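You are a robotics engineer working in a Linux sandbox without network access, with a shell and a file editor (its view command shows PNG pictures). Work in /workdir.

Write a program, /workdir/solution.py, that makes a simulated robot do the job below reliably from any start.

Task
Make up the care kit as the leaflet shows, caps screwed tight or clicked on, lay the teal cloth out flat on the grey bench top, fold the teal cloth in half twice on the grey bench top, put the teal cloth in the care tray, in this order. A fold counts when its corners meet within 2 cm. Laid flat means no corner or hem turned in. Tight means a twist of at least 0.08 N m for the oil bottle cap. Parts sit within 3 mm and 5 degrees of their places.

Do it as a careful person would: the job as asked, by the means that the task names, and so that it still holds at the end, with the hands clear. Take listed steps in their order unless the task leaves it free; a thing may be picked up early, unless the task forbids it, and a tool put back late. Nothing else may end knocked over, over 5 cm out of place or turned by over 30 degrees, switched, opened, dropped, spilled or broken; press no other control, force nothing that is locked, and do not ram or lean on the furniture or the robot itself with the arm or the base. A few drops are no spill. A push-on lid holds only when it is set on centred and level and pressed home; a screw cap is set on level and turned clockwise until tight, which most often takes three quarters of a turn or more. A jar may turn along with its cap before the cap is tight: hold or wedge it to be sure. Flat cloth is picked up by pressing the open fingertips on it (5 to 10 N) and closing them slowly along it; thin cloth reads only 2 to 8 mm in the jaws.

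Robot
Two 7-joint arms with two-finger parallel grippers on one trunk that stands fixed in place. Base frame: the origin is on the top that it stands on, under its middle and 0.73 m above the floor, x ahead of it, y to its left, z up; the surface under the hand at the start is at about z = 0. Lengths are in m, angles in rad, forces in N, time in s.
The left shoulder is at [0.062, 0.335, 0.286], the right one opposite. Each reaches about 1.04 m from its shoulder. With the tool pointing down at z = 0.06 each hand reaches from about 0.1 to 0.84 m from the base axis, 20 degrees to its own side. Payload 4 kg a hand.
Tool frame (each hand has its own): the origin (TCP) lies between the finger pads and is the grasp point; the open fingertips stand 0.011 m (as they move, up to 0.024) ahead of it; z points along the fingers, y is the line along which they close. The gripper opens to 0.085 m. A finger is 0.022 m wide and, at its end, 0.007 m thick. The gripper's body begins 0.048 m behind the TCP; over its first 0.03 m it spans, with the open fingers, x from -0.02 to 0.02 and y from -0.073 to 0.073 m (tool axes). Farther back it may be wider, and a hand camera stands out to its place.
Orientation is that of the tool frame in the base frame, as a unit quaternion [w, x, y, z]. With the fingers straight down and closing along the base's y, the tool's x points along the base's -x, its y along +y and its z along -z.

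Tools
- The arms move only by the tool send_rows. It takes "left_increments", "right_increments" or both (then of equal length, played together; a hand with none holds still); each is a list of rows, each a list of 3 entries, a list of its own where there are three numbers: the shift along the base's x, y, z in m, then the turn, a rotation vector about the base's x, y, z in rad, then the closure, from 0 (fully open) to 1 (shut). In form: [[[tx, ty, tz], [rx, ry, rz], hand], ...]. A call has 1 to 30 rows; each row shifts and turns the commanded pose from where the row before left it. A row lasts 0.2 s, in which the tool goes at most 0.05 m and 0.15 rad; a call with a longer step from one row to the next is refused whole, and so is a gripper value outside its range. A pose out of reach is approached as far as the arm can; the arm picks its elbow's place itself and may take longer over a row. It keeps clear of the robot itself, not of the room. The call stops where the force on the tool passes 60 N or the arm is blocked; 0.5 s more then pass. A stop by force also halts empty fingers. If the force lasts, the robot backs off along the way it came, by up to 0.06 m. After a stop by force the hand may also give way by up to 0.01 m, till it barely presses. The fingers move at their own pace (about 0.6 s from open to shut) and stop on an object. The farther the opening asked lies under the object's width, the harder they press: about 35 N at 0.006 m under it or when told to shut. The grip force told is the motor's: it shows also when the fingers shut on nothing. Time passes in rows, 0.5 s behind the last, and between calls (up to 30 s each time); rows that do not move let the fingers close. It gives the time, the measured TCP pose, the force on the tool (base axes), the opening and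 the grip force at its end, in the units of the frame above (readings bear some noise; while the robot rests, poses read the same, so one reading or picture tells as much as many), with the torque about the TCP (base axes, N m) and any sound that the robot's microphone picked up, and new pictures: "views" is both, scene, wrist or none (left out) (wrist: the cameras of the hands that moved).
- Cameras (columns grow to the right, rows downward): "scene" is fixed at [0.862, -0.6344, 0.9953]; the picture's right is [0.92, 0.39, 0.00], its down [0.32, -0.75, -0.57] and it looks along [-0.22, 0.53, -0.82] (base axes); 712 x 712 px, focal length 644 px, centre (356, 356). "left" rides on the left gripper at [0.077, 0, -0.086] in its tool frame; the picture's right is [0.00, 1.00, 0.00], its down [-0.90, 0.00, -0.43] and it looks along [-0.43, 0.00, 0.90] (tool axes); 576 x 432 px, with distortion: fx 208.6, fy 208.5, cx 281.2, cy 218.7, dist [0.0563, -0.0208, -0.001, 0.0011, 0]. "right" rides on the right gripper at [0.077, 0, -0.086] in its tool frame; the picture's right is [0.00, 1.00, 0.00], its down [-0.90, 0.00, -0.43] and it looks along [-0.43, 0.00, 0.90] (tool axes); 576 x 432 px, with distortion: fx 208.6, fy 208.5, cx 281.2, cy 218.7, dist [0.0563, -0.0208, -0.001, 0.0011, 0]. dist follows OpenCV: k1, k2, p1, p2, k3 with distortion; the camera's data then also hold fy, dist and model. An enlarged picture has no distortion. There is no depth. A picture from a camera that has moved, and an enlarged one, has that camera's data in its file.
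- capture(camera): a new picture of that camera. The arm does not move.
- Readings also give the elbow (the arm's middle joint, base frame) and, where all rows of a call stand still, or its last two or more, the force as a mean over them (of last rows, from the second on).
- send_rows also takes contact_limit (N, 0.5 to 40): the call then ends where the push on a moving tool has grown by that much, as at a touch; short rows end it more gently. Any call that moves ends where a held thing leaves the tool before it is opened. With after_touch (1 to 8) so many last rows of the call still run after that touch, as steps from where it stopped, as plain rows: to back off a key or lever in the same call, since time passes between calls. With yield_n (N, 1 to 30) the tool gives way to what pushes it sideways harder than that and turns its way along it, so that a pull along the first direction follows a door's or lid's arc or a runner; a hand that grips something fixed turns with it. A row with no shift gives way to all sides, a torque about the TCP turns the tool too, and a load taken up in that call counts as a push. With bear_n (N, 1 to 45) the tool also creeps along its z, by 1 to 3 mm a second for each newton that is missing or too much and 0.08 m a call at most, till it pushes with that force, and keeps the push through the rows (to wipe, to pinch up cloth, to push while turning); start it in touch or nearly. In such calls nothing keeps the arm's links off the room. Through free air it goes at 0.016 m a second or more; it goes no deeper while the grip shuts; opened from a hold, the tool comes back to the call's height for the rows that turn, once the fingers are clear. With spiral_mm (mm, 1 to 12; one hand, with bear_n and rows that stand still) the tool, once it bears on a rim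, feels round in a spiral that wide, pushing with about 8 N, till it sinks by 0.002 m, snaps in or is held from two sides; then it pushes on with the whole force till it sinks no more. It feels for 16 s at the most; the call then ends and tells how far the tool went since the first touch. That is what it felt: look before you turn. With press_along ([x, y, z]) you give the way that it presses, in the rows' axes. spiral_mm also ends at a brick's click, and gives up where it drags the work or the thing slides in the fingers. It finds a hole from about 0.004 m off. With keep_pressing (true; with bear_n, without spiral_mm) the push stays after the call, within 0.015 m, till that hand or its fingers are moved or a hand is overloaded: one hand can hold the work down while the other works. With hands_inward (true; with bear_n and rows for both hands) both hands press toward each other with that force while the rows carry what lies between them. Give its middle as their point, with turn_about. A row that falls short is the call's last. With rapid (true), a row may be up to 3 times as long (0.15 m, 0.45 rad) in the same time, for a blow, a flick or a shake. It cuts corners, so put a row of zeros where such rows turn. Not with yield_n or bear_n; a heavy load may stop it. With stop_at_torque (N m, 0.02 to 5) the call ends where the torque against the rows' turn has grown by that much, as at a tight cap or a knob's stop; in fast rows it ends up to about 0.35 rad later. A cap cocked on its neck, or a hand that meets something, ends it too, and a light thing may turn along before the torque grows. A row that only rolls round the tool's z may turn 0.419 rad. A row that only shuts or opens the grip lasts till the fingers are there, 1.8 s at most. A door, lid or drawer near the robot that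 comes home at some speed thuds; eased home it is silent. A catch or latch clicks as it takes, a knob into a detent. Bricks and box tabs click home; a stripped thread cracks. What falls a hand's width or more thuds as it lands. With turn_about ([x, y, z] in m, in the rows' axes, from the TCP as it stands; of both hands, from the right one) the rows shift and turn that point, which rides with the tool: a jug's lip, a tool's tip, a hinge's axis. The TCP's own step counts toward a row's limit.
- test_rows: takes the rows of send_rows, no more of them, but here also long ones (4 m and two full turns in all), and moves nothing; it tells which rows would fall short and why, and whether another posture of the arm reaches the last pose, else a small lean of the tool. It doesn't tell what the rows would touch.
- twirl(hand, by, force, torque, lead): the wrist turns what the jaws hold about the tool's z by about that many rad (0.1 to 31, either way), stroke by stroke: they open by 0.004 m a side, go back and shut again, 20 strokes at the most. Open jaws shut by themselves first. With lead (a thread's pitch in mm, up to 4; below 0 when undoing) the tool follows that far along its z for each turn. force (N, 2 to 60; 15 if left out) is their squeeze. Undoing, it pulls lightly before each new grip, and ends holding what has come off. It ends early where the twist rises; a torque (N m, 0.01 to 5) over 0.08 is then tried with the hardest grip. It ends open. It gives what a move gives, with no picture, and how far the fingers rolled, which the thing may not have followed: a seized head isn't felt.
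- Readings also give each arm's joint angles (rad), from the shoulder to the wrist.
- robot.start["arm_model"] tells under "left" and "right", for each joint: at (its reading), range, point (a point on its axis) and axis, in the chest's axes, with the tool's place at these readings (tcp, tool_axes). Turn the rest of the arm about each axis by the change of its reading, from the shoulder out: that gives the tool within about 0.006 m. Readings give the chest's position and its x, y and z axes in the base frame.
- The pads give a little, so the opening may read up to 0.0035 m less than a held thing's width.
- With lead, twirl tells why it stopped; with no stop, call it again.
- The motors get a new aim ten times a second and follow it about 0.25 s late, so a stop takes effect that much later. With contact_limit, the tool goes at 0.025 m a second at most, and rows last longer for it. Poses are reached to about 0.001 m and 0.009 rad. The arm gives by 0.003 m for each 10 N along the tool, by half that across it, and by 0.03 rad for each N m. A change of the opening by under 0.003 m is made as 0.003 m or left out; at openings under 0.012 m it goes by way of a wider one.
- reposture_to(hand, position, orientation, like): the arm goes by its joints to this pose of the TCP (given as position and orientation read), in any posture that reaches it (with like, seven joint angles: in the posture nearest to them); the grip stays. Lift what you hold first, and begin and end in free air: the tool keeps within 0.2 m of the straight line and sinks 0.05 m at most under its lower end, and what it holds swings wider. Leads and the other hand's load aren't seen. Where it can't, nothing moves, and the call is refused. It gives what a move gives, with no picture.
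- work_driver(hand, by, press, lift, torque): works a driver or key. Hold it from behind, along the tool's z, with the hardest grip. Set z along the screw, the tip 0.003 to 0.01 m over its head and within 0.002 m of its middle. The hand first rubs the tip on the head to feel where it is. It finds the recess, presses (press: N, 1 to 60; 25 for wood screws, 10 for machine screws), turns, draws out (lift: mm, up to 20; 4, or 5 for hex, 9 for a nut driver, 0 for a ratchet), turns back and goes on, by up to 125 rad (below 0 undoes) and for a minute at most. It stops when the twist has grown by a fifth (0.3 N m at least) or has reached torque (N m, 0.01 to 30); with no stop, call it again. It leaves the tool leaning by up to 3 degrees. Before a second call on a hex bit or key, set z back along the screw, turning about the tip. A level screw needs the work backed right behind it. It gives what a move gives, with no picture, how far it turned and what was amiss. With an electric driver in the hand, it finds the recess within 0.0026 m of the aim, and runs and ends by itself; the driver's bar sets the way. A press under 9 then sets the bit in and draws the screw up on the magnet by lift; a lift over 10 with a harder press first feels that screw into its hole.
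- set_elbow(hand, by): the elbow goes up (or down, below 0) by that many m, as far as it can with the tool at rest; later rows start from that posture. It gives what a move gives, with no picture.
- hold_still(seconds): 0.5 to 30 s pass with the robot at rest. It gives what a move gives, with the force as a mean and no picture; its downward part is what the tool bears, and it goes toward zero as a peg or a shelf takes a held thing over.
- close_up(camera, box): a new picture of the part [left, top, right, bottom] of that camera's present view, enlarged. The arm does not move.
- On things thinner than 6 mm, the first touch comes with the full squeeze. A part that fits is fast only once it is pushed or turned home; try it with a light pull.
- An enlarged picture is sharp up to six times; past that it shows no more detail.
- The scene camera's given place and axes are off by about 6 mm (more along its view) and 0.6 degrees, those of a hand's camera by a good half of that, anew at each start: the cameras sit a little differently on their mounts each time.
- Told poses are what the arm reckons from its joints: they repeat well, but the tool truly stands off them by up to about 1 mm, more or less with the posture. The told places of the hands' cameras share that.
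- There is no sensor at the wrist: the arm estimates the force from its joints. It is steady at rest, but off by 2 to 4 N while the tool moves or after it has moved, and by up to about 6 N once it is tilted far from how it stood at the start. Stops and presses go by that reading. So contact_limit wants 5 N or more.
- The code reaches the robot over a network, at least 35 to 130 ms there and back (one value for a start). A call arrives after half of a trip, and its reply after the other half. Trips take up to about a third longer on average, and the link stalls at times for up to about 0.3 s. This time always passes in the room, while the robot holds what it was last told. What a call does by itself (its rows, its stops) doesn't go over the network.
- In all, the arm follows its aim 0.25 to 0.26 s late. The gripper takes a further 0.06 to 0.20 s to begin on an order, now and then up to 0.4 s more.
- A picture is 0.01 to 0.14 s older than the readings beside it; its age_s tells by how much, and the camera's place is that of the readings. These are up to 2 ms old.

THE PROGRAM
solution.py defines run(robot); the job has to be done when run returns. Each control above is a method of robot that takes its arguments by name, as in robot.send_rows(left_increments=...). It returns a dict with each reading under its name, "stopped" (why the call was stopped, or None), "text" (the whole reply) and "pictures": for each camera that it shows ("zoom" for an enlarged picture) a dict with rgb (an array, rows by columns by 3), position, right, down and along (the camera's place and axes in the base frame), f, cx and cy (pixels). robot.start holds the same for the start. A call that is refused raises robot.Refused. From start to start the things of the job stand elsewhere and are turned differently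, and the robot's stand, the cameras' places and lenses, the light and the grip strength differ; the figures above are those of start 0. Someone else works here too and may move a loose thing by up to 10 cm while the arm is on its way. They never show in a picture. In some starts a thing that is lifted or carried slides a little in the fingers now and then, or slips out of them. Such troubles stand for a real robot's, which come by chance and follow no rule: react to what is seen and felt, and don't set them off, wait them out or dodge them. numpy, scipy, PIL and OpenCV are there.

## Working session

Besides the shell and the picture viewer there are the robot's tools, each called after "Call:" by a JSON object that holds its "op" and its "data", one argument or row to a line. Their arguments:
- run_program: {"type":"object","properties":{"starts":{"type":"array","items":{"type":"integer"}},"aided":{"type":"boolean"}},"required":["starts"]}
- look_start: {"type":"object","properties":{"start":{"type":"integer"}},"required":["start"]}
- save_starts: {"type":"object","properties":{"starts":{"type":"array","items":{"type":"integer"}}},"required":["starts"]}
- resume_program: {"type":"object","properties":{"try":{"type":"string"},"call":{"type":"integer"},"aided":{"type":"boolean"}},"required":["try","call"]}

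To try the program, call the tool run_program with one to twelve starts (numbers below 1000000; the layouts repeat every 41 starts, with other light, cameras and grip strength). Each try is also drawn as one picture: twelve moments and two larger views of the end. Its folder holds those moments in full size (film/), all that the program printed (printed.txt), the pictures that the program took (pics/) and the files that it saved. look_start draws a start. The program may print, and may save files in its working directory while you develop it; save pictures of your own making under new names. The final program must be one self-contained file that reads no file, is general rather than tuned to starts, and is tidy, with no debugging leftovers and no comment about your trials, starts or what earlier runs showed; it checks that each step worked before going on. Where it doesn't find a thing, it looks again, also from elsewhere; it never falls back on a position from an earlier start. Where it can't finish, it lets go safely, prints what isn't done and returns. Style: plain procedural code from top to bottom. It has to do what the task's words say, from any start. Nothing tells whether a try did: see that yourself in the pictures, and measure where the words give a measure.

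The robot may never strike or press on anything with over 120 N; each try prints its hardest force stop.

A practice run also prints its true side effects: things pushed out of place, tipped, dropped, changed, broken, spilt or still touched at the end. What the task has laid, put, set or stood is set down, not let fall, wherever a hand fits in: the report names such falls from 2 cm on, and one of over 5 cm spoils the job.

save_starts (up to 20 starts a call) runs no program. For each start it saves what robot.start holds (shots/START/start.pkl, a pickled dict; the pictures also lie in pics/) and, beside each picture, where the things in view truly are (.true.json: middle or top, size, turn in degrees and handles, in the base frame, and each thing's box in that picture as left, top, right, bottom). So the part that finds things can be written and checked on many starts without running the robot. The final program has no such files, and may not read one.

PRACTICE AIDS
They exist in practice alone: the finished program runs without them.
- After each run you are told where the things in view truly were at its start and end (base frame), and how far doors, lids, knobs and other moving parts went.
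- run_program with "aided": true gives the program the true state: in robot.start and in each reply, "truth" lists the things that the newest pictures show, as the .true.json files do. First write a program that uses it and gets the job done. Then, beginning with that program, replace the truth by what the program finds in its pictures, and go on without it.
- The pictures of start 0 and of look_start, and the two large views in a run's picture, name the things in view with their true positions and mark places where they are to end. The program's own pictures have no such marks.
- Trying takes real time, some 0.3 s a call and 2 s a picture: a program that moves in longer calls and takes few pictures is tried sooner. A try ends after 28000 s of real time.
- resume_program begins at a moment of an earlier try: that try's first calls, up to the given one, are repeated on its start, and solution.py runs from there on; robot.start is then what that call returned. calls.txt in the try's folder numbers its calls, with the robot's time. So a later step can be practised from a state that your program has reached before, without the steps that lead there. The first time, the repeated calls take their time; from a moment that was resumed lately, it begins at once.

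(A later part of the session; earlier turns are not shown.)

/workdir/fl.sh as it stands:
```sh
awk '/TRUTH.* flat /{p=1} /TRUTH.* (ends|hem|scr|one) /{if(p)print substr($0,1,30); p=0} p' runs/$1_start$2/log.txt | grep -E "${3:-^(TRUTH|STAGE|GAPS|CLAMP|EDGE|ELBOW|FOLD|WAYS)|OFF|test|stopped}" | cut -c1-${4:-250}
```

View /workdir/tmp/m.png

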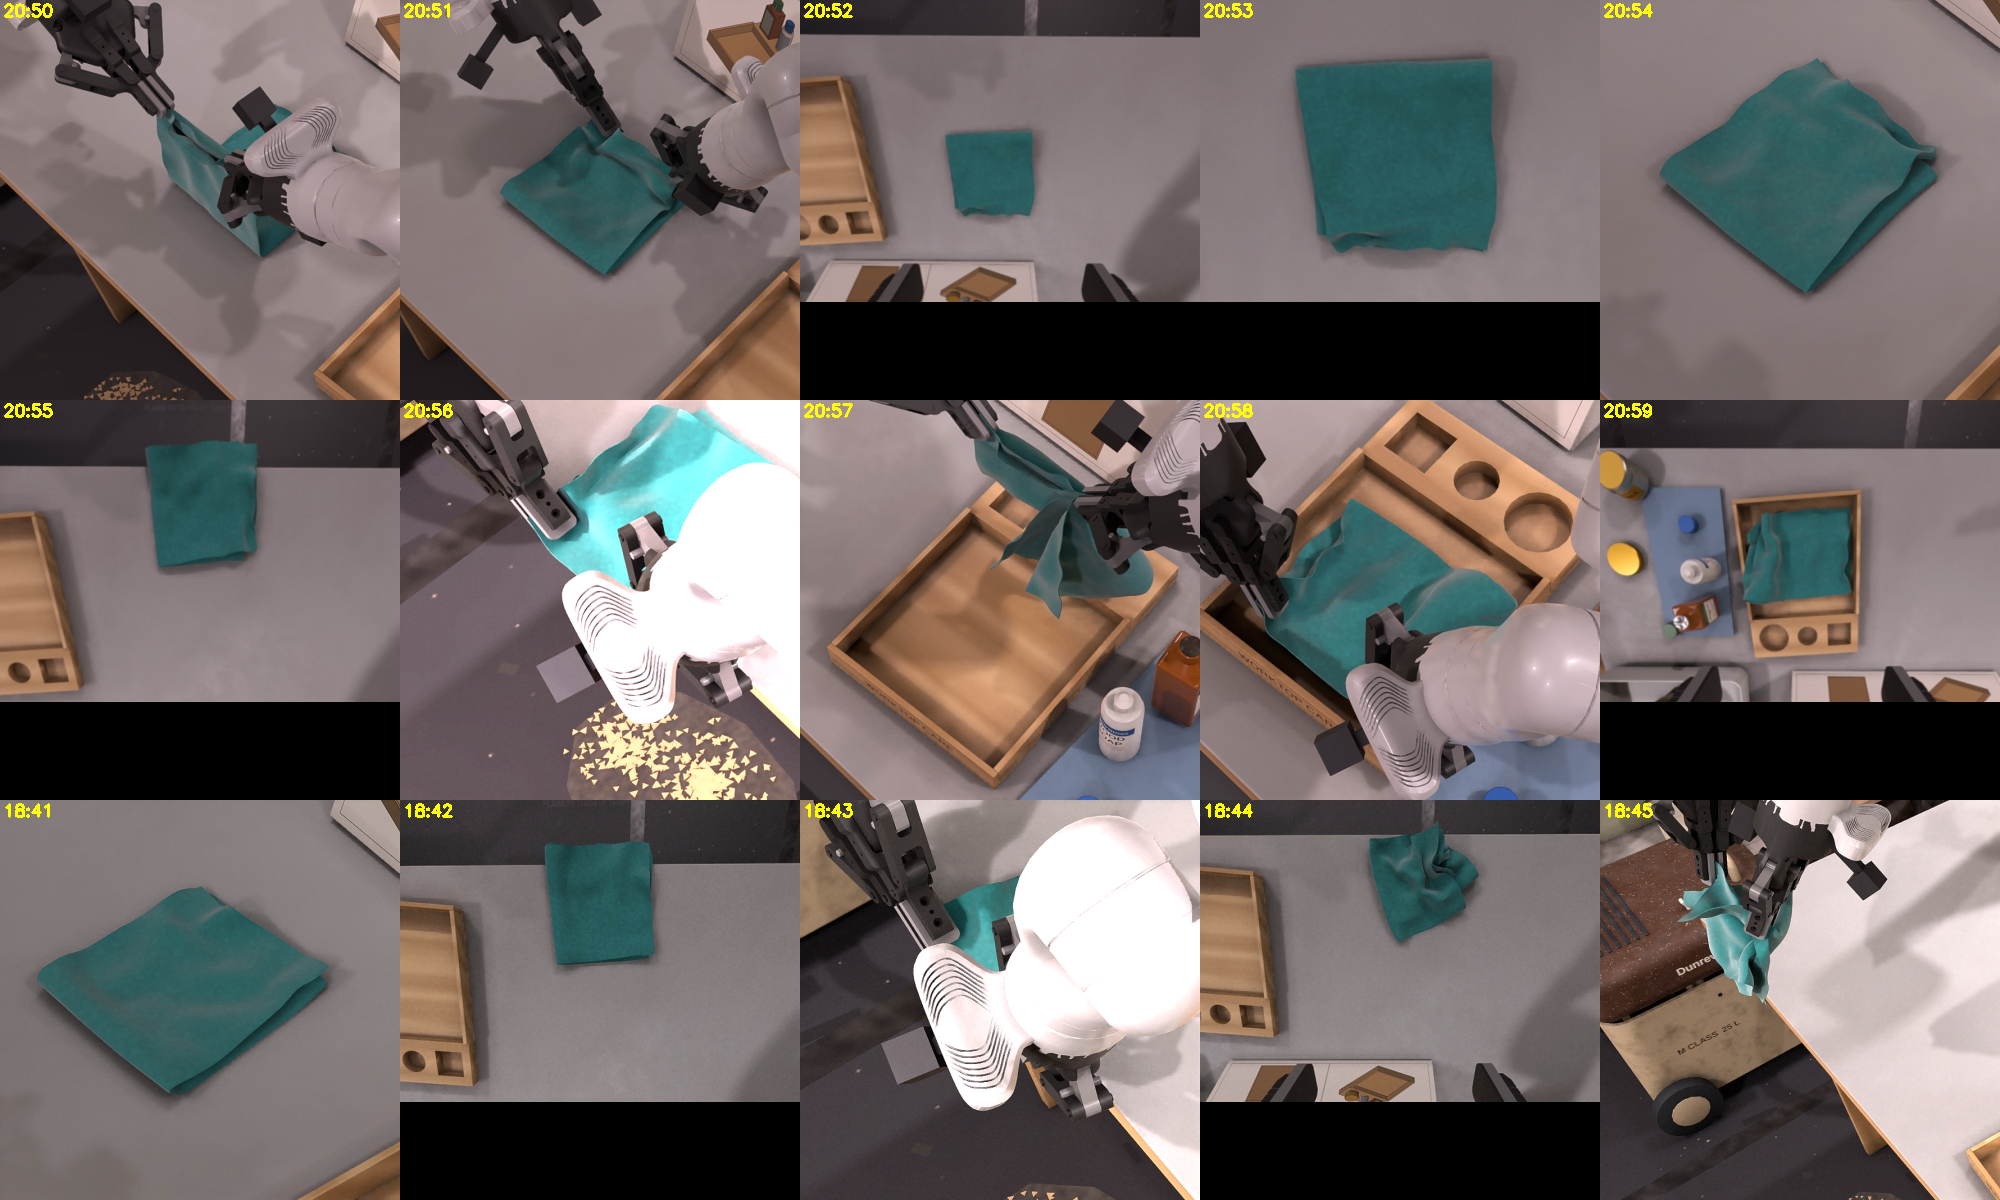

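```bash
cd /workdir && cat lay3.py; for s in 8 10 12 14 16 17 18 20 21 22 23; do echo == $s; ./fl.sh 037 $s '^(NEAR|FOLDED|GAPS)|TRUTH.*(fold|end)' 170; done
```

```text
import sys,re,glob,numpy as np
def tup(s): return np.array(eval(s[s.index('(('):s.index('))')+2].replace(') (','),(').replace(' ',',')),float)
def f(a): return '('+' '.join('%3d'%x for x in np.round(a))+')'
rows={}
for run in sys.argv[1:]:
  for d in sorted(glob.glob('/workdir/runs/%s_start*'%run),key=lambda d:int(d.split('start')[1])):
    L=open(d+'/log.txt').read().split('\n'); ev=[]
    for l in L:
        if l.startswith('TRUTH'): ev.append((l.split()[2],1000*tup(l)))
        elif l.startswith('STAGE'): ev.append((l.split()[1],tup(l)))
        elif l.startswith('WAYSIN'): ev.append(('way',float(re.search(r'\) (\S+)',l).group(1))))
    for i,(t,C) in enumerate(ev):
        if t!='fold1': continue
        H=[c for n,c in ev[:i] if n=='hang'][-1]; o=np.argsort(H[:,2]); bot,top=o[:2],o[2:]
        top=top[np.argsort(-H[top,1])]; bot=bot[np.argsort(-H[bot,1])]
        lay=[bot[0],top[0],top[1],bot[1]]   # layers 1..4 from the bottom
        rest=ev[i+1:]; names=[n for n,_ in rest]
        if 'flat' in names: rest=rest[:names.index('flat')]; names=names[:len(rest)]
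        if 'fold2' not in names: continue
        e1=C[top[0]]-C[bot[0]]; e2=C[top[1]]-C[bot[1]]
        # u outward across fold 1, v outward along it
        out={'f1':np.array([[-e1[0],e1[1]],[-e2[0],-e2[1]]])}
        F=rest[names.index('fold2')][1][lay]; out['f2']=np.column_stack([-F[:,1],-F[:,0],F[:,2]])
        k=names.index('fold2')
        if 'end' in names:
            k2=names.index('end'); seg=rest[k:k2+1]; a=[c for n,c in seg if n=='way'][-1]; w=np.array([np.cos(a),np.sin(a)]); r=np.array([w[1],-w[0]])
            for n in ('slid4','clamped'):
                X=[c for m,c in seg if m==n][-1][lay]; out[n]=np.column_stack([X[:,0],-X[:,1],X[:,2]])
            for n in ('laid','end'):
                X=[c for m,c in seg if m==n][-1][lay]; out[n]=np.column_stack([X[:,:2]@w,X[:,:2]@r,X[:,2]])
        s='%s %2s e(2-1)%s e(3-4)%s'%(run,d.split('start')[1],f(out['f1'][0]),f(out['f1'][1]))
        for n in ('f2','clamped','end'):
            if n in out:
                X=out[n]-np.r_[out[n][0,:2],0]; mx=max(np.linalg.norm(a-b) for a in X for b in X)
                s+=' |%s u%s v%s %d'%(n[:2],f(X[1:,0]),f(X[1:,1]),mx)
                if mx<55: rows.setdefault(n,[]).append((out['f1'],X,out))
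        print(s)
np.set_printoptions(precision=1,suppress=True,linewidth=200)
R=rows['f2']
A=np.array([[*(X[1,:2]-e[0]),*(X[2,:2]-X[3,:2]-e[1]),*((X[2,:2]+X[3,:2]-X[1,:2])/2)] for e,X,_ in R])
print('fold2: d(2-1) u v, d(3-4) u v, top pair - bottom pair u v\n',A.mean(0),A.std(0))
for a,b in (('f2','slid4'),('slid4','clamped'),('clamped','laid'),('laid','end'),('f2','end')):
    D=np.array([(o[b]-o[a])[:,:2]-(o[b]-o[a])[:,:2].mean(0) for _,_,o in rows['end']])
    print(a,b,len(D),'u',D[:,:,0].mean(0),D[:,:,0].std(0),'v',D[:,:,1].mean(0),D[:,:,1].std(0))
== 8
GAPS (0.0091 0.0016) ([-2.5, -4.1, 0.6] [2.6, 1.0, -0.1])
NEAR [[0.4707, 0.0102, 0.0], [0.4763, -0.2742, 0.0]] [[0.0028, 0.0008, 0.0], [0.0066, 0.0052, 0.0]]
TRUTH 8 fold1 A0.49 0.5 0.017 pairs [15.0, 18.0, 280.0, 280.0, 288.0, 290.0] ((0.479 -0.275 0.001) (0.463 0.013 0.001) (0.471 0.014 0.017) (0.476 -0.266 0.012))
FOLDED 0.4929 [-0.0035, -0.0016, -0.0005, 0.0021] 0.0052 [0.0062, 0.0026, 0.0039, 0.0021]
GAPS (0.0045 0.0019) ([-3.3, -6.0, 2.4] [2.4, 2.4, 1.5])
NEAR [[0.4682, 0.0078, 0.0], [0.4677, -0.137, 0.0]] [[0.0036, 0.0, 0.0], [-0.0013, -0.0029, 0.0]]
TRUTH 8 fold2 A0.25 0.25 0.019 pairs [3.0, 4.0, 5.0, 6.0, 9.0, 10.0] ((0.469 -0.13 0.006) (0.476 -0.135 0.001) (0.473 -0.132 0.002) (0.474 -0.137 0.002))
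FOLDED 0.2529 [-0.0038, -0.0001, 0.0035, 0.0043] 0.003 [0.0016, 0.0029, 0.004, 0.0012]
GAPS (0.0067 0.0032) ([-2.6, -4.4, 0.4] [2.9, 1.5, 4.2])
TRUTH 8 end A0.25 0.26 0.026 pairs [5.0, 8.0, 8.0, 8.0, 9.0, 10.0] ((0.529 0.085 0.014) (0.532 0.082 0.007) (0.522 0.084 0.009) (0.525 0.08 0.009))
FOLDED 0.2457 [-0.0084, 0.0009, 0.0012, 0.0029] 0.0038 [0.0039, 0.0028, 0.0016, 0.0056]
== 10
GAPS (0.0016 0.0013) ([0.6, 1.0, -0.3] [-0.3, -3.6, -1.7])
NEAR [[0.4635, 0.0627, 0.0], [0.4686, -0.2313, 0.0]] [[-0.0039, -0.0028, 0.0], [0.004, -0.0102, 0.0]]
TRUTH 10 fold1 A0.50 0.5 0.015 pairs [6.0, 10.0, 285.0, 287.0, 290.0, 292.0] ((0.475 -0.227 0.007) (0.472 -0.222 0.009) (0.457 0.064 0.001) (0.467 0.063 0.002))
FOLDED 0.4975 [-0.0027, -0.0026, -0.001, 0.0069] 0.0039 [0.0023, 0.0006, 0.0022, 0.0017]
GAPS (0.0109 0.0016) ([0.1, -1.8, 0.9] [-1.3, 0.5, -1.2])
NEAR [[0.47, 0.0456, 0.0], [0.4768, -0.1001, 0.0]] [[0.0145, -0.0008, 0.0], [0.0143, -0.0007, 0.0]]
TRUTH 10 fold2 A0.26 0.26 0.028 pairs [5.0, 9.0, 9.0, 16.0, 19.0, 21.0] ((0.461 -0.095 0.001) (0.481 -0.101 0.003) (0.476 -0.1 0.002) (0.48 -0.092 0.002))
FOLDED 0.2582 [-0.0058, 0.0045, 0.0054, 0.0063] 0.006 [0.0031, 0.0044, 0.007, 0.0036]
GAPS (0.0104 0.0029) ([-1.2, -3.7, 3.5] [-0.4, 1.6, 1.0])
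TRUTH 10 end A0.25 0.25 0.032 pairs [3.0, 7.0, 10.0, 17.0, 18.0, 22.0] ((0.585 0.136 0.024) (0.599 0.15 0.014) (0.592 0.15 0.016) (0.589 0.151 0.017))
FOLDED 0.2461 [-0.012, -0.0056, 0.004, 0.0101] 0.0031 [0.0038, 0.0009, 0.0023, 0.0027]
== 12
GAPS (0.0015 0.0015) ([-0.6, -1.8, 2.7] [0.7, 1.7, 1.1])
NEAR [[0.4707, 0.0351, 0.0], [0.4706, -0.2598, 0.0]] [[0.0097, 0.0037, 0.0], [0.0002, -0.0006, 0.0]]
TRUTH 12 fold1 A0.50 0.5 0.012 pairs [6.0, 20.0, 280.0, 280.0, 293.0, 293.0] ((0.47 -0.256 0.001) (0.47 0.037 0.004) (0.468 0.037 0.01) (0.48 -0.243 0.012))
FOLDED 0.5011 [-0.0016, 0.0011, 0.0002, 0.0037] 0.003 [0.0025, 0.0013, 0.0044, 0.0032]
GAPS (0.0024 0.002) ([-0.1, -0.1, 3.4] [1.8, 1.5, 1.2])
NEAR [[0.4676, 0.0337, 0.0], [0.4678, -0.1188, 0.0]] [[0.0072, 0.0007, 0.0], [0.0029, -0.0046, 0.0]]
TRUTH 12 fold2 A0.26 0.27 0.015 pairs [3.0, 7.0, 8.0, 13.0, 13.0, 17.0] ((0.466 -0.113 0.013) (0.47 -0.111 0.001) (0.472 -0.113 0.001) (0.478 -0.109 0.002))
FOLDED 0.2553 [0.0005, 0.0011, 0.0014, 0.0032] 0.0041 [0.0009, 0.0053, 0.0029, 0.0023]
GAPS (0.0059 0.0029) ([0.0, -2.8, 4.1] [0.3, 2.7, 3.6])
TRUTH 12 end A0.23 0.24 0.028 pairs [4.0, 11.0, 12.0, 13.0, 15.0, 19.0] ((0.564 0.162 0.02) (0.557 0.162 0.007) (0.56 0.162 0.009) (0.551 0.171 0.009))
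FOLDED 0.2292 [-0.0085, -0.0059, -0.0044, -0.0041] 0.0035 [0.0029, 0.0003, 0.0031, 0.0012]
== 14
GAPS (0.0016 0.0016) ([3.0, -1.0, -0.9] [-0.5, -0.9, -0.6])
NEAR [[0.4611, 0.0559, 0.0], [0.4741, -0.232, 0.0]] [[-0.0036, -0.0044, 0.0], [0.008, -0.0034, 0.0]]
TRUTH 14 fold1 A0.50 0.5 0.012 pairs [5.0, 8.0, 287.0, 288.0, 289.0, 290.0] ((0.474 -0.23 0.01) (0.465 0.057 0.004) (0.461 0.058 0.001) (0.475 -0.232 0.002))
FOLDED 0.4977 [-0.0024, -0.0014, 0.0006, 0.0053] 0.004 [0.0017, 0.0025, 0.0008, 0.0053]
GAPS (0.0024 0.002) ([0.5, -4.5, 2.1] [0.3, 1.0, 3.3])
NEAR [[0.4637, 0.0451, 0.0], [0.4723, -0.1002, 0.0]] [[0.0051, 0.0005, 0.0], [0.0039, 0.0006, 0.0]]
TRUTH 14 fold2 A0.26 0.26 0.014 pairs [3.0, 4.0, 7.0, 8.0, 10.0, 10.0] ((0.467 -0.095 0.008) (0.473 -0.095 0.003) (0.473 -0.099 0.001) (0.469 -0.093 0.008))
FOLDED 0.2555 [0.0001, 0.0003, 0.0019, 0.0033] 0.0034 [0.0021, 0.0015, 0.0018, 0.0019]
GAPS (0.0044 0.0032) ([-1.5, -9.2, 2.5] [-1.2, 2.9, 5.3])
TRUTH 14 end A0.25 0.26 0.023 pairs [3.0, 7.0, 11.0, 11.0, 17.0, 18.0] ((0.658 0.215 0.023) (0.659 0.22 0.013) (0.663 0.22 0.007) (0.656 0.217 0.023))
FOLDED 0.246 [-0.0033, -0.0011, -0.0004, 0.0001] 0.002 [0.0028, 0.002, 0.002, 0.0019]
== 16
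GAPS (0.0015 0.0015) ([0.4, -3.1, 1.1] [0.3, -0.7, 1.1])
NEAR [[0.4663, 0.0671, 0.0], [0.4777, -0.2238, 0.0]] [[-0.0022, -0.0033, 0.0], [0.0075, -0.0078, 0.0]]
TRUTH 16 fold1 A0.50 0.49 0.014 pairs [7.0, 10.0, 285.0, 286.0, 287.0, 289.0] ((0.469 -0.219 0.006) (0.478 -0.216 0.007) (0.459 0.068 0.001) (0.465 0.07 0.004))
FOLDED 0.4953 [-0.0032, -0.0014, 0.0022, 0.0033] 0.0057 [0.0064, 0.0036, 0.0017, 0.0064]
GAPS (0.0025 0.0019) ([0.8, -2.6, -1.0] [1.6, -0.7, 5.5])
NEAR [[0.4621, 0.045, 0.0], [0.4718, -0.0914, 0.0]] [[0.0063, 0.0006, 0.0], [0.0021, 0.0037, 0.0]]
TRUTH 16 fold2 A0.25 0.25 0.023 pairs [6.0, 11.0, 11.0, 12.0, 12.0, 17.0] ((0.466 -0.091 0.008) (0.469 -0.08 0.006) (0.475 -0.095 0.001) (0.474 -0.089 0.001))
FOLDED 0.2505 [-0.0049, -0.0016, 0.0017, 0.0044] 0.005 [0.0036, 0.0007, 0.0001, 0.0036]
GAPS (0.0047 0.0031) ([0.3, -3.3, 2.5] [0.7, 2.2, 7.4])
TRUTH 16 end A0.23 0.23 0.037 pairs [4.0, 9.0, 10.0, 10.0, 10.0, 13.0] ((0.654 0.225 0.017) (0.645 0.228 0.016) (0.649 0.231 0.007) (0.65 0.227 0.008))
FOLDED 0.2306 [-0.0115, -0.0086, -0.0015, -0.0003] 0.0042 [0.006, 0.0027, 0.0048, 0.0026]
== 17
GAPS (0.0015 0.0015) ([1.0, -2.3, 2.3] [1.1, 1.6, 3.4])
NEAR [[0.4625, 0.0656, 0.0], [0.4709, -0.2179, 0.0]] [[-0.002, -0.0008, 0.0], [0.006, -0.0005, 0.0]]
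TRUTH 17 fold1 A0.49 0.51 0.012 pairs [7.0, 8.0, 287.0, 288.0, 288.0, 289.0] ((0.471 -0.219 0.008) (0.463 0.068 0.004) (0.457 0.069 0.001) (0.474 -0.22 0.001))
FOLDED 0.4946 [-0.0026, -0.0012, -0.0042, 0.0058] 0.0031 [0.0005, 0.0038, 0.0005, 0.0026]
GAPS (0.0025 0.002) ([-0.1, -5.7, 4.5] [1.0, 3.2, 5.2])
NEAR [[0.46, 0.0402, 0.0], [0.4713, -0.1047, 0.0]] [[0.0016, 0.0008, 0.0], [0.0018, 0.0009, 0.0]]
TRUTH 17 fold2 A0.25 0.26 0.019 pairs [1.0, 4.0, 5.0, 5.0, 7.0, 8.0] ((0.472 -0.108 0.002) (0.473 -0.103 0.002) (0.473 -0.108 0.001) (0.472 -0.102 0.006))
FOLDED 0.2536 [-0.0039, -0.0001, 0.0039, 0.0044] 0.0027 [0.0016, 0.0036, 0.0008, 0.0026]
GAPS (0.0107 0.0027) ([-0.2, -8.3, 2.7] [0.6, 5.2, 5.0])
TRUTH 17 end A0.24 0.25 0.032 pairs [1.0, 3.0, 4.0, 6.0, 6.0, 7.0] ((0.624 0.206 0.009) (0.623 0.209 0.008) (0.624 0.209 0.007) (0.623 0.21 0.014))
FOLDED 0.2415 [-0.0064, -0.0018, -0.0011, 0.0005] 0.0057 [0.0029, 0.0078, 0.0036, 0.0022]
== 18
GAPS (0.0016 0.0016) ([1.9, -4.4, 2.8] [0.9, 5.4, 3.8])
NEAR [[0.4644, 0.0571, 0.0], [0.4696, -0.2288, 0.0]] [[-0.0022, -0.0032, 0.0], [-0.0002, -0.0017, 0.0]]
TRUTH 18 fold1 A0.50 0.49 0.012 pairs [6.0, 10.0, 280.0, 284.0, 288.0, 292.0] ((0.468 -0.223 0.006) (0.466 0.065 0.001) (0.46 0.057 0.001) (0.471 -0.227 0.003))
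FOLDED 0.4959 [-0.0016, 0.0005, -0.0012, 0.0004] 0.0064 [0.007, 0.0043, 0.001, 0.0037]
GAPS (0.002 0.002) ([-0.3, -5.3, 3.1] [2.1, 5.5, 1.1])
NEAR [[0.4575, 0.0387, 0.0], [0.4762, -0.1032, 0.0]] [[0.004, 0.001, 0.0], [0.0038, 0.0006, 0.0]]
TRUTH 18 fold2 A0.25 0.25 0.019 pairs [2.0, 4.0, 7.0, 7.0, 8.0, 8.0] ((0.475 -0.104 0.001) (0.471 -0.098 0.001) (0.477 -0.104 0.001) (0.472 -0.099 0.005))
FOLDED 0.2491 [-0.0068, -0.0018, 0.0038, 0.0043] 0.0027 [0.0019, 0.0028, 0.0027, 0.0031]
GAPS (0.0108 0.0032) ([0.2, -4.2, 3.2] [2.6, 5.5, 4.8])
TRUTH 18 ends A0.21 0.22 0.048
== 20
GAPS (0.0019 0.0017) ([-2.1, -1.5, 6.5] [-1.4, 2.3, 0.6])
NEAR [[0.4694, 0.062, 0.0], [0.4694, -0.2353, 0.0]] [[-0.0002, 0.0, 0.0], [0.0036, -0.0043, 0.0]]
TRUTH 20 fold1 A0.49 0.5 0.02 pairs [3.0, 5.0, 286.0, 287.0, 291.0, 292.0] ((0.474 -0.227 0.006) (0.475 -0.222 0.006) (0.465 0.065 0.005) (0.462 0.064 0.004))
FOLDED 0.4897 [-0.0049, -0.0017, 0.0012, 0.0015] 0.0043 [0.004, 0.0061, 0.0033, 0.0016]
GAPS (0.0024 0.0019) ([-1.3, -1.7, 3.0] [-1.0, 2.2, 4.1])
NEAR [[0.4663, 0.0551, 0.0], [0.4713, -0.0877, 0.0]] [[0.0075, 0.0032, 0.0], [0.0053, 0.0004, 0.0]]
TRUTH 20 fold2 A0.25 0.26 0.023 pairs [4.0, 5.0, 20.0, 20.0, 21.0, 22.0] ((0.455 -0.086 0.005) (0.453 -0.083 0.001) (0.474 -0.081 0.002) (0.475 -0.085 0.001))
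FOLDED 0.2517 [-0.0034, 0.0012, 0.0023, 0.0043] 0.0066 [0.0033, 0.0084, 0.0075, 0.0018]
GAPS (0.0048 0.0019) ([-2.5, -4.4, 3.5] [0.2, 3.5, 2.8])
TRUTH 20 end A0.30 0.3 0.062 pairs [4.0, 87.0, 89.0, 99.0, 184.0, 186.0] ((0.658 0.229 0.009) (0.656 0.226 0.008) (0.614 0.304 0.007) (0.591 0.4 0.007))
FOLDED 0.295 [-0.0062, 0.0007, 0.0174, 0.0523] 0.0118 [0.0152, 0.0075, 0.0012, 0.0036]
== 21
GAPS (0.0019 0.0017) ([2.3, -5.1, 3.5] [-1.0, 0.8, -0.4])
NEAR [[0.4659, 0.0604, 0.0], [0.4697, -0.2261, 0.0]] [[0.0045, 0.0016, 0.0], [0.0065, 0.0037, 0.0]]
TRUTH 21 fold1 A0.50 0.51 0.017 pairs [5.0, 17.0, 280.0, 284.0, 292.0, 296.0] ((0.463 0.065 0.004) (0.473 -0.219 0.012) (0.469 -0.231 0.001) (0.461 0.061 0.002))
FOLDED 0.4994 [-0.0009, -0.0007, -0.0005, 0.0036] 0.0034 [0.0015, 0.005, 0.0026, 0.001]
GAPS (0.0017 0.0019) ([3.1, -4.8, 0.9] [-1.0, 1.9, -1.1])
NEAR [[0.4836, 0.0584, 0.0], [0.4823, -0.0829, 0.0]] [[0.0226, 0.0087, 0.0], [0.0179, 0.0099, 0.0]]
TRUTH 21 fold2 A0.25 0.26 0.024 pairs [3.0, 8.0, 13.0, 13.0, 13.0, 14.0] ((0.481 -0.081 0.002) (0.468 -0.08 0.001) (0.47 -0.083 0.008) (0.481 -0.084 0.001))
FOLDED 0.2526 [-0.0021, -0.0013, 0.0024, 0.0063] 0.0109 [0.0126, 0.0021, 0.0027, 0.0013]
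== 22
GAPS (0.0018 0.0018) ([0.5, -0.7, 0.8] [1.6, 1.8, 3.5])
NEAR [[0.4653, 0.0612, 0.0], [0.4708, -0.2263, 0.0]] [[-0.0017, -0.004, 0.0], [0.0033, -0.0035, 0.0]]
TRUTH 22 fold1 A0.49 0.49 0.013 pairs [4.0, 4.0, 282.0, 285.0, 286.0, 289.0] ((0.466 0.061 0.002) (0.472 -0.225 0.004) (0.472 -0.221 0.004) (0.468 0.064 0.002))
FOLDED 0.4916 [-0.0047, 0.0008, -0.0055, 0.0051] 0.0038 [0.002, 0.0023, 0.0004, 0.0051]
GAPS (0.0021 0.0021) ([1.2, -1.5, 3.4] [0.9, 1.3, 1.6])
NEAR [[0.4639, 0.0508, 0.0], [0.4734, -0.0919, 0.0]] [[0.0064, 0.0017, 0.0], [0.0067, -0.0002, 0.0]]
TRUTH 22 fold2 A0.25 0.25 0.018 pairs [3.0, 4.0, 5.0, 6.0, 7.0, 10.0] ((0.477 -0.093 0.001) (0.47 -0.086 0.003) (0.472 -0.091 0.003) (0.474 -0.091 0.001))
FOLDED 0.2526 [-0.0024, -0.0022, 0.0023, 0.0052] 0.0029 [0.0029, 0.0012, 0.0027, 0.0029]
GAPS (0.0038 0.0032) ([1.1, -1.9, 4.9] [1.1, 1.2, 5.7])
TRUTH 22 end A0.24 0.25 0.032 pairs [3.0, 7.0, 7.0, 8.0, 10.0, 12.0] ((0.679 0.235 0.009) (0.67 0.231 0.016) (0.673 0.23 0.015) (0.671 0.233 0.009))
FOLDED 0.2438 [-0.0059, -0.0021, -0.0004, 0.0024] 0.0045 [0.0066, 0.0031, 0.0013, 0.0033]
== 23
GAPS (0.0016 0.0016) ([0.8, -2.0, 1.0] [2.4, -1.0, 0.1])
NEAR [[0.4636, 0.061, 0.0], [0.4723, -0.2283, 0.0]] [[0.0018, -0.0011, 0.0], [0.009, -0.0015, 0.0]]
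TRUTH 23 fold1 A0.50 0.5 0.015 pairs [5.0, 10.0, 285.0, 289.0, 292.0, 295.0] ((0.459 0.063 0.001) (0.476 -0.228 0.004) (0.468 -0.222 0.006) (0.462 0.067 0.001))
FOLDED 0.4989 [-0.0021, -0.0017, 0.0022, 0.0037] 0.0038 [0.0028, 0.0041, 0.003, 0.003]
GAPS (0.0024 0.002) ([0.5, -2.7, 1.2] [3.4, -0.1, 2.5])
NEAR [[0.4614, 0.0331, 0.0], [0.4762, -0.11, 0.0]] [[0.0064, 0.0016, 0.0], [0.0039, 0.0016, 0.0]]
TRUTH 23 fold2 A0.25 0.25 0.018 pairs [4.0, 4.0, 5.0, 9.0, 9.0, 12.0] ((0.476 -0.11 0.001) (0.468 -0.101 0.002) (0.471 -0.109 0.001) (0.474 -0.107 0.001))
FOLDED 0.2471 [-0.0036, -0.0025, 0.0016, 0.0019] 0.0034 [0.0008, 0.0019, 0.0021, 0.0016]
GAPS (0.0048 0.0032) ([-0.7, -4.0, 4.1] [2.9, 0.1, 6.2])
TRUTH 23 end A0.24 0.25 0.027 pairs [3.0, 4.0, 4.0, 7.0, 7.0, 9.0] ((0.654 0.23 0.007) (0.65 0.227 0.012) (0.648 0.224 0.01) (0.648 0.227 0.009))
FOLDED 0.2431 [-0.0054, -0.0045, -0.001, 0.0022] 0.0019 [0.0027, 0.0019, 0.0016, 0.0022]
```

```bash
cd /workdir && ./fl.sh 037 21 '^(EDGE|SLIDE)|TRUTH' 260 | tail -22; python3 lay3.py 037
```

```text
TRUTH 21 slid2 A0.50 0.5 0.013 pairs [3.0, 15.0, 283.0, 285.0, 295.0, 297.0] ((0.402 -0.091 0.004) (0.687 -0.09 0.009) (0.699 -0.093 0.001) (0.404 -0.093 0.002))
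EDGE [0.7585, -0.0139, 0.0] [[0.4023, 0.0512, 0.0], [0.4029, -0.0922, 0.0]] [[0.6951, 0.0557, 0.0], [0.6996, -0.0921, 0.0]] [-0.0439, -0.0394] [-0.0609, -0.0614]
SLIDE 0.1685 [0.6324, -0.018, 0.0] [0.6935, -0.0182, 0.0] ((True False 0.0) (True False 0.0349) (True False 0.1396)) [179.8315]
TRUTH 21 slid2 A0.50 0.5 0.013 pairs [4.0, 18.0, 284.0, 285.0, 294.0, 295.0] ((0.464 -0.092 0.005) (0.749 -0.088 0.009) (0.759 -0.092 -0.005) (0.465 -0.095 0.002))
EDGE [0.7585, -0.0133, 0.0] [[0.4609, 0.0497, 0.0], [0.4644, -0.0927, 0.0]] [[0.7552, 0.0562, 0.0], [0.7583, -0.0903, 0.0]] [0.0162, 0.0193] [-0.0008, -0.0027]
TRUTH 21 fold2 A0.25 0.26 0.024 pairs [3.0, 8.0, 13.0, 13.0, 13.0, 14.0] ((0.481 -0.081 0.002) (0.468 -0.08 0.001) (0.47 -0.083 0.008) (0.481 -0.084 0.001))
EDGE [0.762, -0.0148, 0.0] [[0.6196, 0.0575, 0.0], [0.4864, 0.0605, 0.0]] [[0.6191, -0.0943, 0.0], [0.4699, -0.0844, 0.0]] [-0.1199, -0.2691] [-0.1389, -0.2961]
SLIDE 96.8373 [0.5522, -0.0248, 0.0] [0.697, -0.0148, 0.0] ((True False 0.0) (True False 0.0) (True False 0.1396)) [263.1627]
TRUTH 21 slid4 A0.26 0.27 0.023 pairs [4.0, 12.0, 12.0, 13.0, 14.0, 16.0] ((0.76 -0.079 -0.007) (0.758 -0.09 -0.012) (0.772 -0.085 -0.005) (0.763 -0.078 -0.009))
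EDGE [0.762, -0.0126, 0.0] [[0.6117, 0.0455, 0.0], [0.6191, -0.0885, 0.0]] [[0.7644, 0.0601, 0.0], [0.7705, -0.0851, 0.0]] [0.0254, 0.0315] [0.0064, 0.0045]
SLIDE 0.7096 [0.6857, -0.0115, 0.0] [0.6802, -0.0125, 0.0] ((True False 0.1396) (True False 0.1047) (True False 0.1047)) [179.2904]
TRUTH 21 slid4 A0.26 0.27 0.023 pairs [4.0, 12.0, 13.0, 13.0, 14.0, 17.0] ((0.759 -0.078 -0.005) (0.757 -0.089 -0.01) (0.772 -0.084 -0.003) (0.762 -0.077 -0.007))
EDGE [0.762, -0.0121, 0.0] [[0.6118, 0.0492, 0.0], [0.6167, -0.0845, 0.0]] [[0.7649, 0.0603, 0.0], [0.7716, -0.0837, 0.0]] [0.0259, 0.0326] [0.0069, 0.0056]
SLIDE 0.4766 [0.6865, -0.011, 0.0] [0.6802, -0.0117, 0.0] ((True False 0.1396) (True False 0.1047) (True False 0.1047)) [179.5234]
TRUTH 21 slid4 A0.26 0.27 0.023 pairs [4.0, 13.0, 13.0, 14.0, 14.0, 17.0] ((0.758 -0.077 -0.004) (0.757 -0.089 -0.009) (0.771 -0.083 -0.002) (0.761 -0.076 -0.006))
EDGE [0.762, -0.0121, 0.0] [[0.6093, 0.0495, 0.0], [0.6147, -0.0829, 0.0]] [[0.7628, 0.0614, 0.0], [0.7715, -0.0826, 0.0]] [0.0238, 0.0325] [0.0048, 0.0055]
SLIDE -0.2576 [0.6853, -0.0109, 0.0] [0.6802, -0.0106, 0.0] ((True False 0.1047) (True False 0.1047) (True False 0.1047)) [180.2576]
TRUTH 21 slid4 A0.26 0.27 0.023 pairs [3.0, 12.0, 13.0, 14.0, 15.0, 18.0] ((0.757 -0.077 -0.003) (0.755 -0.088 -0.008) (0.77 -0.083 0.0) (0.759 -0.076 -0.005))
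EDGE [0.762, -0.0127, 0.0] [[0.61, 0.0521, 0.0], [0.6136, -0.0809, 0.0]] [[0.7626, 0.0617, 0.0], [0.7711, -0.0834, 0.0]] [0.0236, 0.0321] [0.0046, 0.0051]
SLIDE -0.1905 [0.685, -0.0111, 0.0] [0.6802, -0.0108, 0.0] ((True False 0.1047) (True False 0.1047) (True False 0.1047)) [180.1905]
TRUTH 21 slid4 A0.26 0.26 0.023 pairs [4.0, 13.0, 13.0, 14.0, 15.0, 17.0] ((0.754 -0.077 -0.002) (0.753 -0.089 -0.007) (0.767 -0.084 0.002) (0.757 -0.077 -0.004))
TRUTH 21 one A0.26 0.26 0.023 
037  8 e(2-1)( -8   1) e(3-4)(  3  -9) |f2 u( -3   2  -5) v(  3   2   7) 9 |cl u( -5   0  -5) v(  6   6   8) 12 |en u( -7  -2  -4) v(  8   7   1) 10
037 10 e(2-1)(-10  -1) e(3-4)( -3   5) |f2 u( -8  -5   1) v( -4  15  -5) 20 |cl u( -7  -4   7) v(  4  19   5) 25 |en u( -3   0   6) v(  0  16  -3) 22
037 12 e(2-1)(  2   0) e(3-4)(-10 -13) |f2 u(  2  -2   2) v( -2  -8   4) 16 |cl u(  2  -5   3) v(  2  -2   7) 17 |en u(  3  -5   7) v(  0 -10   1) 19
037 14 e(2-1)( -4  -1) e(3-4)(  1  -2) |f2 u( -4  -4  -6) v(  0   6   4) 10 |cl u(  0   0  -2) v(  4   9   8) 14 |en u( -4  -5  -7) v(  0   5   3) 17
037 16 e(2-1)( -6   2) e(3-4)(  9   3) |f2 u( -6  -4 -15) v(  1   9   6) 16 |cl u( -6  -5 -12) v(  7  12  11) 18 |en u(  1   4  -4) v(  4   6   3) 12
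037 17 e(2-1)( -6  -1) e(3-4)(  3  -1) |f2 u( -5   0  -6) v(  0   1   1) 7 |cl u( -5   0  -5) v(  1   4   3) 7 |en u( -1   0  -1) v(  0   3  -1) 7
037 18 e(2-1)( -6   8) e(3-4)(  3  -4) |f2 u( -6   0  -5) v(  6   2   5) 8
037 20 e(2-1)( -3   1) e(3-4)( -1  -5) |f2 u( -4  -2   1) v(  1  22  20) 22 |cl u( -1   7  11) v( -1  11   9) 46 |en u( 16  53  55) v( 97 178 175) 185
037 21 e(2-1)( -2   4) e(3-4)( -4 -12) |f2 u( -3  -4  -1) v(  0  13  11) 13
037 22 e(2-1)( -2   3) e(3-4)(  0  -4) |f2 u( -2  -2  -7) v(  3   5   7) 10 |cl u( -1   1  -1) v(  4   6   7) 11 |en u( -8  -6  -9) v(  2   5   3) 12
037 23 e(2-1)( -3   4) e(3-4)(  8  -6) |f2 u( -3  -1  -9) v(  2   5   8) 12 |cl u( -4  -3  -7) v(  4   8   9) 15 |en u( -6  -6  -4) v(  3   6   3) 9
fold2: d(2-1) u v, d(3-4) u v, top pair - bottom pair u v
 [ 0.5 -0.9  1.7  4.7 -1.4  5.9] [1.6 1.8 2.6 5.  2.4 5.8]
f2 slid4 8 u [-2.8 -0.6  0.7  2.7] [1.5 0.8 1.8 1.2] v [ 0.2  0.4  0.2 -0.7] [1.  0.6 0.6 0.8]
slid4 clamped 8 u [ 2.   0.1 -1.5 -0.6] [1.2 1.  1.5 1.9] v [-2.7  0.7  0.7  1.4] [0.5 0.8 1.5 1.3]
clamped laid 8 u [ 0.8 -0.5 -0.4  0.1] [0.6 0.5 0.5 0.8] v [ 0.8  0.6 -0.7 -0.8] [0.7 0.5 0.7 0.4]
laid end 8 u [-0.9  0.5 -0.2  0.6] [3.2 1.4 1.9 1.9] v [ 1.9  0.2  0.4 -2.5] [1.4 1.4 2.1 1.3]
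f2 end 8 u [-0.9 -0.4 -1.4  2.7] [2.9 1.6 2.1 1.9] v [ 0.2  1.9  0.6 -2.6] [1.  1.5 1.9 2. ]
```

```bash
cd /workdir && for s in 10 17 18 8 12; do echo == $s; grep -B3 -A8 -E "^GAPS \(0.0(1|09|05|06)" runs/037_start$s/log.txt | grep -E "^  mv|^GAPS \(0.0(1|09|05|06)" | sed -E 's/e \[[^]]*\] //g; s/q7 [-0-9.]* el [0-9.]*//g' | cut -c1-200 | tail -14; done
```

```text
== 10
  mv t=390.5 w=1317 (r 18 [0.7564, -0.0855, 0.0184] gap 0.0016 41.9 F [-1.5, -1.3, -1.3]  )
  mv t=394.5 w=1335 (l 17 [0.7528, 0.0512, 0.0229] gap 0.0109 42.0 F [0.1, -1.8, 0.9]  )
GAPS (0.0109 0.0016) ([0.1, -1.8, 0.9] [-1.3, 0.5, -1.2])
  mv t=398.4 w=1358 (l 15 [0.6021, 0.0525, 0.1468] gap 0.0099 41.6 F [-0.4, 0.1, -0.4]  ) (r 15 [0.6071, -0.0867, 0.1456] gap 0.0021 42.0 F [-1.6, -1.7, -3.8]  )
  mv t=461.9 w=1523 (r 18 [0.7582, -0.0986, 0.0238] gap 0.0029 41.7 F [-1.9, -0.2, 2.5]  )
  mv t=466.7 w=1544 (l 17 [0.7528, 0.0463, 0.0248] gap 0.0104 39.2 F [-1.2, -3.7, 3.5]  )
GAPS (0.0104 0.0029) ([-1.2, -3.7, 3.5] [-0.4, 1.6, 1.0])
  mv t=473.0 w=1578 (l 17 [0.622, 0.0533, 0.2672] gap 0.0031 8.4 F [-1.3, -7.6, -0.8]  ) (r 17 [0.6243, -0.0938, 0.2665] gap 0.0029 41.4 F [-2.1, 5.0, -4.3]  )
  mv t=478.5 w=1613 (l 20 [0.5312, 0.3783, 0.201] gap 0.0031 8.7 F [-4.6, -5.5, 0.8]  ) (r 20 [0.4681, 0.2404, 0.2021] gap 0.0029 41.7 F [1.0, 6.0, -0.8]  )
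  mv t=481.6 w=1650 (l 12 [0.651, 0.3156, 0.0392] gap 0.0036 9.4 F [-4.7, -5.9, 1.1]  ) (r 12 [0.587, 0.1853, 0.0405] gap 0.0029 41.4 F [2.7, 4.7, -0.9]  )
== 17
  mv t=353.5 w=1148 (r 18 [0.7578, -0.0819, 0.0232] gap 0.0027 33.5 F [1.0, 3.8, 6.1]  ) hardest press of base, trunk or arm so far: 50 N
  mv t=358.4 w=1176 (l 17 [0.7519, 0.0492, 0.0237] gap 0.0107 31.7 F [-0.2, -8.3, 2.7]  ) hardest press of base, trunk or arm so far: 50 N
GAPS (0.0107 0.0027) ([-0.2, -8.3, 2.7] [0.6, 5.2, 5.0])
  mv t=364.2 w=1213 (l 17 [0.6227, 0.0533, 0.269] gap 0.0073 20.2 F [0.2, -9.3, -0.1]  ) (r 17 [0.6248, -0.0797, 0.2666] gap 0.0027 33.7 F [1.1, 6.1, 2.1]  ) hardest press of base, trunk or arm so far
  mv t=369.5 w=1242 (l 19 [0.4637, 0.3539, 0.2103] gap 0.0073 20.3 F [1.3, -8.0, 0.7]  ) (r 19 [0.4667, 0.2197, 0.2132] gap 0.0027 34.3 F [3.4, 6.8, 4.4]  ) hardest press of base, trunk or arm so far:
  mv t=373.9 w=1272 (l 13 [0.6099, 0.3516, 0.0391] gap 0.008 23.3 F [-1.5, -7.5, 1.5]  ) (r 13 [0.6144, 0.227, 0.0409] gap 0.0027 34.3 F [1.0, 6.1, 1.8]  ) hardest press of base, trunk or arm so far: 
== 18
GAPS (0.0108 0.0032) ([0.2, -4.2, 3.2] [2.6, 5.5, 4.8])
  mv t=387.6 w=1253 (l 17 [0.6932, 0.0667, 0.1048] gap 0.0 24.0 F [1.4, -3.0, 0.0]  OFF) (r 17 [0.6948, -0.0793, 0.1048] gap 0.0028 30.1 F [3.9, 3.9, -2.5]  OFF) stopped in row 8 (left hand): the held
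  mv t=394.5 w=1296 (l 26 [0.7047, 0.0612, 0.0318] gap 0.03 0.2 F [1.9, -0.7, 2.2]  ) (r 26 [0.7076, -0.08, 0.0311] gap 0.0304 0.1 F [2.9, 4.7, 1.3]  )
  mv t=397.0 w=1304 (l 5 [0.7043, 0.1113, 0.2212] gap 0.03 0.1 F [1.4, -1.3, 2.2]  ) (r 5 [0.7075, -0.1303, 0.2207] gap 0.03 0.0 F [1.9, 3.0, -0.8]  )
  mv t=401.2 w=1309 (l 11 [0.5065, -0.0289, 0.3346] gap 0.0852 0.0 F [0.9, -1.1, 1.8]  ) (r 11 [0.4212, -0.4502, 0.2793] gap 0.0852 0.0 F [0.3, 2.6, 1.0]  )
  mv t=407.2 w=1322 (l 21 [0.7038, -0.0105, 0.0261] gap 0.0524 1.2 F [0.5, -1.0, 3.8]  ) (r 21 [0.6494, -0.113, 0.0244] gap 0.0524 0.5 F [-0.7, 2.9, -0.4]  )
  mv t=416.4 w=1374 (l 13 [0.7041, -0.0124, 0.0306] gap 0.0104 28.6 F [1.9, -1.2, 7.9]  ) (r 13 [0.6514, -0.1117, 0.0267] gap 0.0064 3.3 F [3.2, 1.5, 7.5]  )
  mv t=418.8 w=1386 (l 2 [0.7021, -0.0112, 0.0399] gap 0.01 28.3 F [-0.1, -2.0, 0.7]  ) (r 2 [0.6481, -0.1118, 0.034] gap 0.0024 29.6 F [-0.9, 2.5, -0.9]  )
GAPS (0.01 0.0024) ([-0.1, -2.0, 0.7] [-0.9, 2.5, -0.9]) 0.052 7
  mv t=422.4 w=1407 (l 15 [0.6143, -0.0143, 0.3192] gap 0.01 27.8 F [1.1, -1.3, 1.3]  ) (r 15 [0.6185, -0.1254, 0.3172] gap 0.0024 29.4 F [0.7, 1.6, -0.5]  )
  mv t=424.0 w=1415 (l 49 [0.6149, -0.0093, 0.3184] gap 0.01 27.6 F [-0.2, -1.6, 0.1]  OFF) (r 49 [0.6186, -0.1304, 0.3168] gap 0.0024 28.9 F [1.0, 1.3, -0.6]  OFF) stopped in row 5 (left hand): the f
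  mv t=425.5 w=1421 (l 46 [0.6144, -0.0064, 0.3182] gap 0.01 28.3 F [-0.4, -3.7, 0.6]  OFF) (r 46 [0.6183, -0.1332, 0.317] gap 0.0024 28.8 F [-0.8, 3.7, 0.0]  OFF) stopped in row 4 (left hand): the fo
  mv t=428.7 w=1438 (l 9 [0.7462, -0.0077, 0.3175] gap 0.01 27.6 F [-1.4, -0.6, -0.5]  ) (r 9 [0.7498, -0.1317, 0.3152] gap 0.0024 29.7 F [1.0, 0.7, -1.7]  )
  mv t=432.4 w=1465 (l 15 [0.45, -0.0131, 0.0291] gap 0.01 28.1 F [1.1, -1.5, 3.3]  ) (r 15 [0.4512, -0.129, 0.03] gap 0.0024 29.0 F [0.1, 2.1, 3.2]  )
== 8
  mv t=79.0 w=276 (l 31 [0.4761, -0.064, 0.3149] gap 0.0109 30.7 F [-0.8, -1.2, 1.8]  OFF) (r 31 [0.4767, -0.2921, 0.3158] gap 0.004 6.4 F [2.0, 0.6, -2.1]  OFF) stopped in row 15 (right hand): the fo
  mv t=80.7 w=286 (l 19 [0.4751, -0.0597, 0.3162] gap 0.0112 30.5 F [-2.1, -4.0, 0.2]  OFF) (r 19 [0.4763, -0.2966, 0.3163] gap 0.0048 8.2 F [1.6, 1.8, -1.0]  OFF) stopped in row 6 (left hand): the fo
  mv t=83.1 w=296 (l 9 [0.339, -0.0629, 0.3153] gap 0.0112 29.7 F [-0.8, -1.6, 0.4]  ) (r 9 [0.3385, -0.2923, 0.3164] gap 0.0045 7.3 F [2.4, 0.0, -0.3]  )
  mv t=86.9 w=321 (l 15 [0.6453, -0.0599, 0.0283] gap 0.0109 30.1 F [-2.7, -1.6, 2.3]  ) (r 15 [0.6465, -0.2916, 0.0305] gap 0.0045 7.4 F [1.8, 1.5, 3.2]  )
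  mv t=267.7 w=837 (r 18 [0.7546, -0.2763, 0.0194] gap 0.0016 32.8 F [2.9, -1.8, 0.4]  )
  mv t=272.2 w=856 (l 17 [0.7535, 0.0084, 0.0239] gap 0.0091 31.9 F [-2.5, -4.1, 0.6]  )
GAPS (0.0091 0.0016) ([-2.5, -4.1, 0.6] [2.6, 1.0, -0.1])
  mv t=276.0 w=875 (l 15 [0.6101, 0.0157, 0.1387] gap 0.0091 33.0 F [-2.0, -2.6, 0.9]  ) (r 15 [0.6128, -0.2711, 0.1387] gap 0.0016 32.6 F [3.6, -0.3, -0.8]  )
  mv t=406.0 w=1288 (r 18 [0.7565, -0.1144, 0.0231] gap 0.0032 32.7 F [2.4, 1.2, 5.2]  )
  mv t=410.1 w=1310 (l 17 [0.7511, 0.0229, 0.0222] gap 0.0067 27.8 F [-2.6, -4.4, 0.4]  )
GAPS (0.0067 0.0032) ([-2.6, -4.4, 0.4] [2.9, 1.5, 4.2])
  mv t=415.6 w=1348 (l 17 [0.6252, 0.0285, 0.2687] gap 0.0029 15.5 F [-1.6, -3.0, -0.2]  ) (r 17 [0.6255, -0.1139, 0.2661] gap 0.0029 32.6 F [1.9, 1.3, -1.0]  )
  mv t=421.0 w=1381 (l 19 [0.5714, 0.2968, 0.2128] gap 0.0024 14.5 F [-2.5, -0.1, -0.2]  ) (r 19 [0.4545, 0.2237, 0.2106] gap 0.0029 32.3 F [1.9, -2.8, -1.5]  )
  mv t=424.3 w=1408 (l 12 [0.6424, 0.1678, 0.0414] gap 0.0029 14.9 F [-3.8, -0.7, 0.6]  ) (r 12 [0.5335, 0.1015, 0.0401] gap 0.0029 33.2 F [1.3, 0.3, -1.0]  )
== 12
  mv t=400.4 w=1402 (r 18 [0.757, -0.1015, 0.0249] gap 0.0029 41.0 F [1.1, 0.7, 5.3]  )
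  mv t=405.1 w=1427 (l 17 [0.7512, 0.0324, 0.0252] gap 0.0059 31.6 F [0.0, -2.8, 4.1]  )
GAPS (0.0059 0.0029) ([0.0, -2.8, 4.1] [0.3, 2.7, 3.6])
  mv t=410.3 w=1463 (l 17 [0.6231, 0.0393, 0.2671] gap 0.0033 40.2 F [0.7, -6.9, 1.2]  ) (r 17 [0.6236, -0.0966, 0.2663] gap 0.0029 40.6 F [-0.2, 8.9, -1.1]  )
  mv t=415.4 w=1493 (l 19 [0.3893, 0.297, 0.2096] gap 0.0033 40.7 F [1.1, -8.6, 3.8]  ) (r 19 [0.3995, 0.1617, 0.2079] gap 0.0029 40.9 F [0.8, 9.9, 2.4]  )
  mv t=419.3 w=1523 (l 12 [0.5335, 0.3076, 0.0409] gap 0.0035 41.2 F [-1.1, -6.1, 5.3]  ) (r 12 [0.5426, 0.1772, 0.038] gap 0.0029 41.0 F [-1.1, 5.8, 3.9]  )
```

```bash
cd /workdir && cat corn.py && python3 corn.py fold2 037
```

```text
import sys,re,pickle,glob,numpy as np,cv2
from PIL import Image
exec(open('/workdir/solution.py').read())
def load(d,k):
    v=pickle.load(open(d+'/v%03d.pkl'%k,'rb')); v['rgb']=np.array(Image.open(d+'/v%03d.png'%k).convert('RGB')); return v
def tup(s): return np.array(eval(s[s.index('(('):s.index('))')+2].replace(') (','),(').replace(' ',',')),float)
def cases(runs,tags):
  for run in runs:
    for d in sorted(glob.glob('/workdir/runs/%s_start*'%run),key=lambda d:int(d.split('start')[1])):
        L=open(d+'/log.txt').read().split('\n')
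        for i,l in enumerate(L):
            if l.startswith('TRUTH') and l.split()[2] in tags and L[i+1].startswith('  snap'):
                k=int(L[i+1].split()[1]); yield run,d,l.split()[1],l.split()[2],tup(l),load(d,k-1),load(d,k)
if __name__=='__main__':
    ims=[]
    for run,d,s,tag,C,v0,v in cases(sys.argv[2:],sys.argv[1].split(',')):
        mx=1000*max(norm(a-b) for a in C for b in C)
        if mx>60: continue
        c=np.median(C,0); u=project(v,c[None])[0]; r=int(0.04*v['f']/((c-v['p'])@v['R'][:,2]))
        im=cv2.getRectSubPix(v['rgb'],(2*r,2*r),tuple(map(float,u))); k=250/(2*r); im=cv2.resize(im,(250,250),interpolation=cv2.INTER_CUBIC)
        im=np.clip(im*(110/np.median(im[...,1])),0,255).astype(np.uint8)
        for p in project(v,C): cv2.circle(im,tuple(int(x) for x in (p-u)*k+125),2,(255,0,0),-1)
        cv2.putText(im,'%s %s %s %d'%(run,s,tag,mx),(3,14),0,0.5,(255,255,0),1); ims.append(im)
    while len(ims)%6: ims.append(0*ims[0])
    Image.fromarray(np.vstack([np.hstack(ims[i:i+6]) for i in range(0,len(ims),6)])).save('/workdir/tmp/m.png')
```

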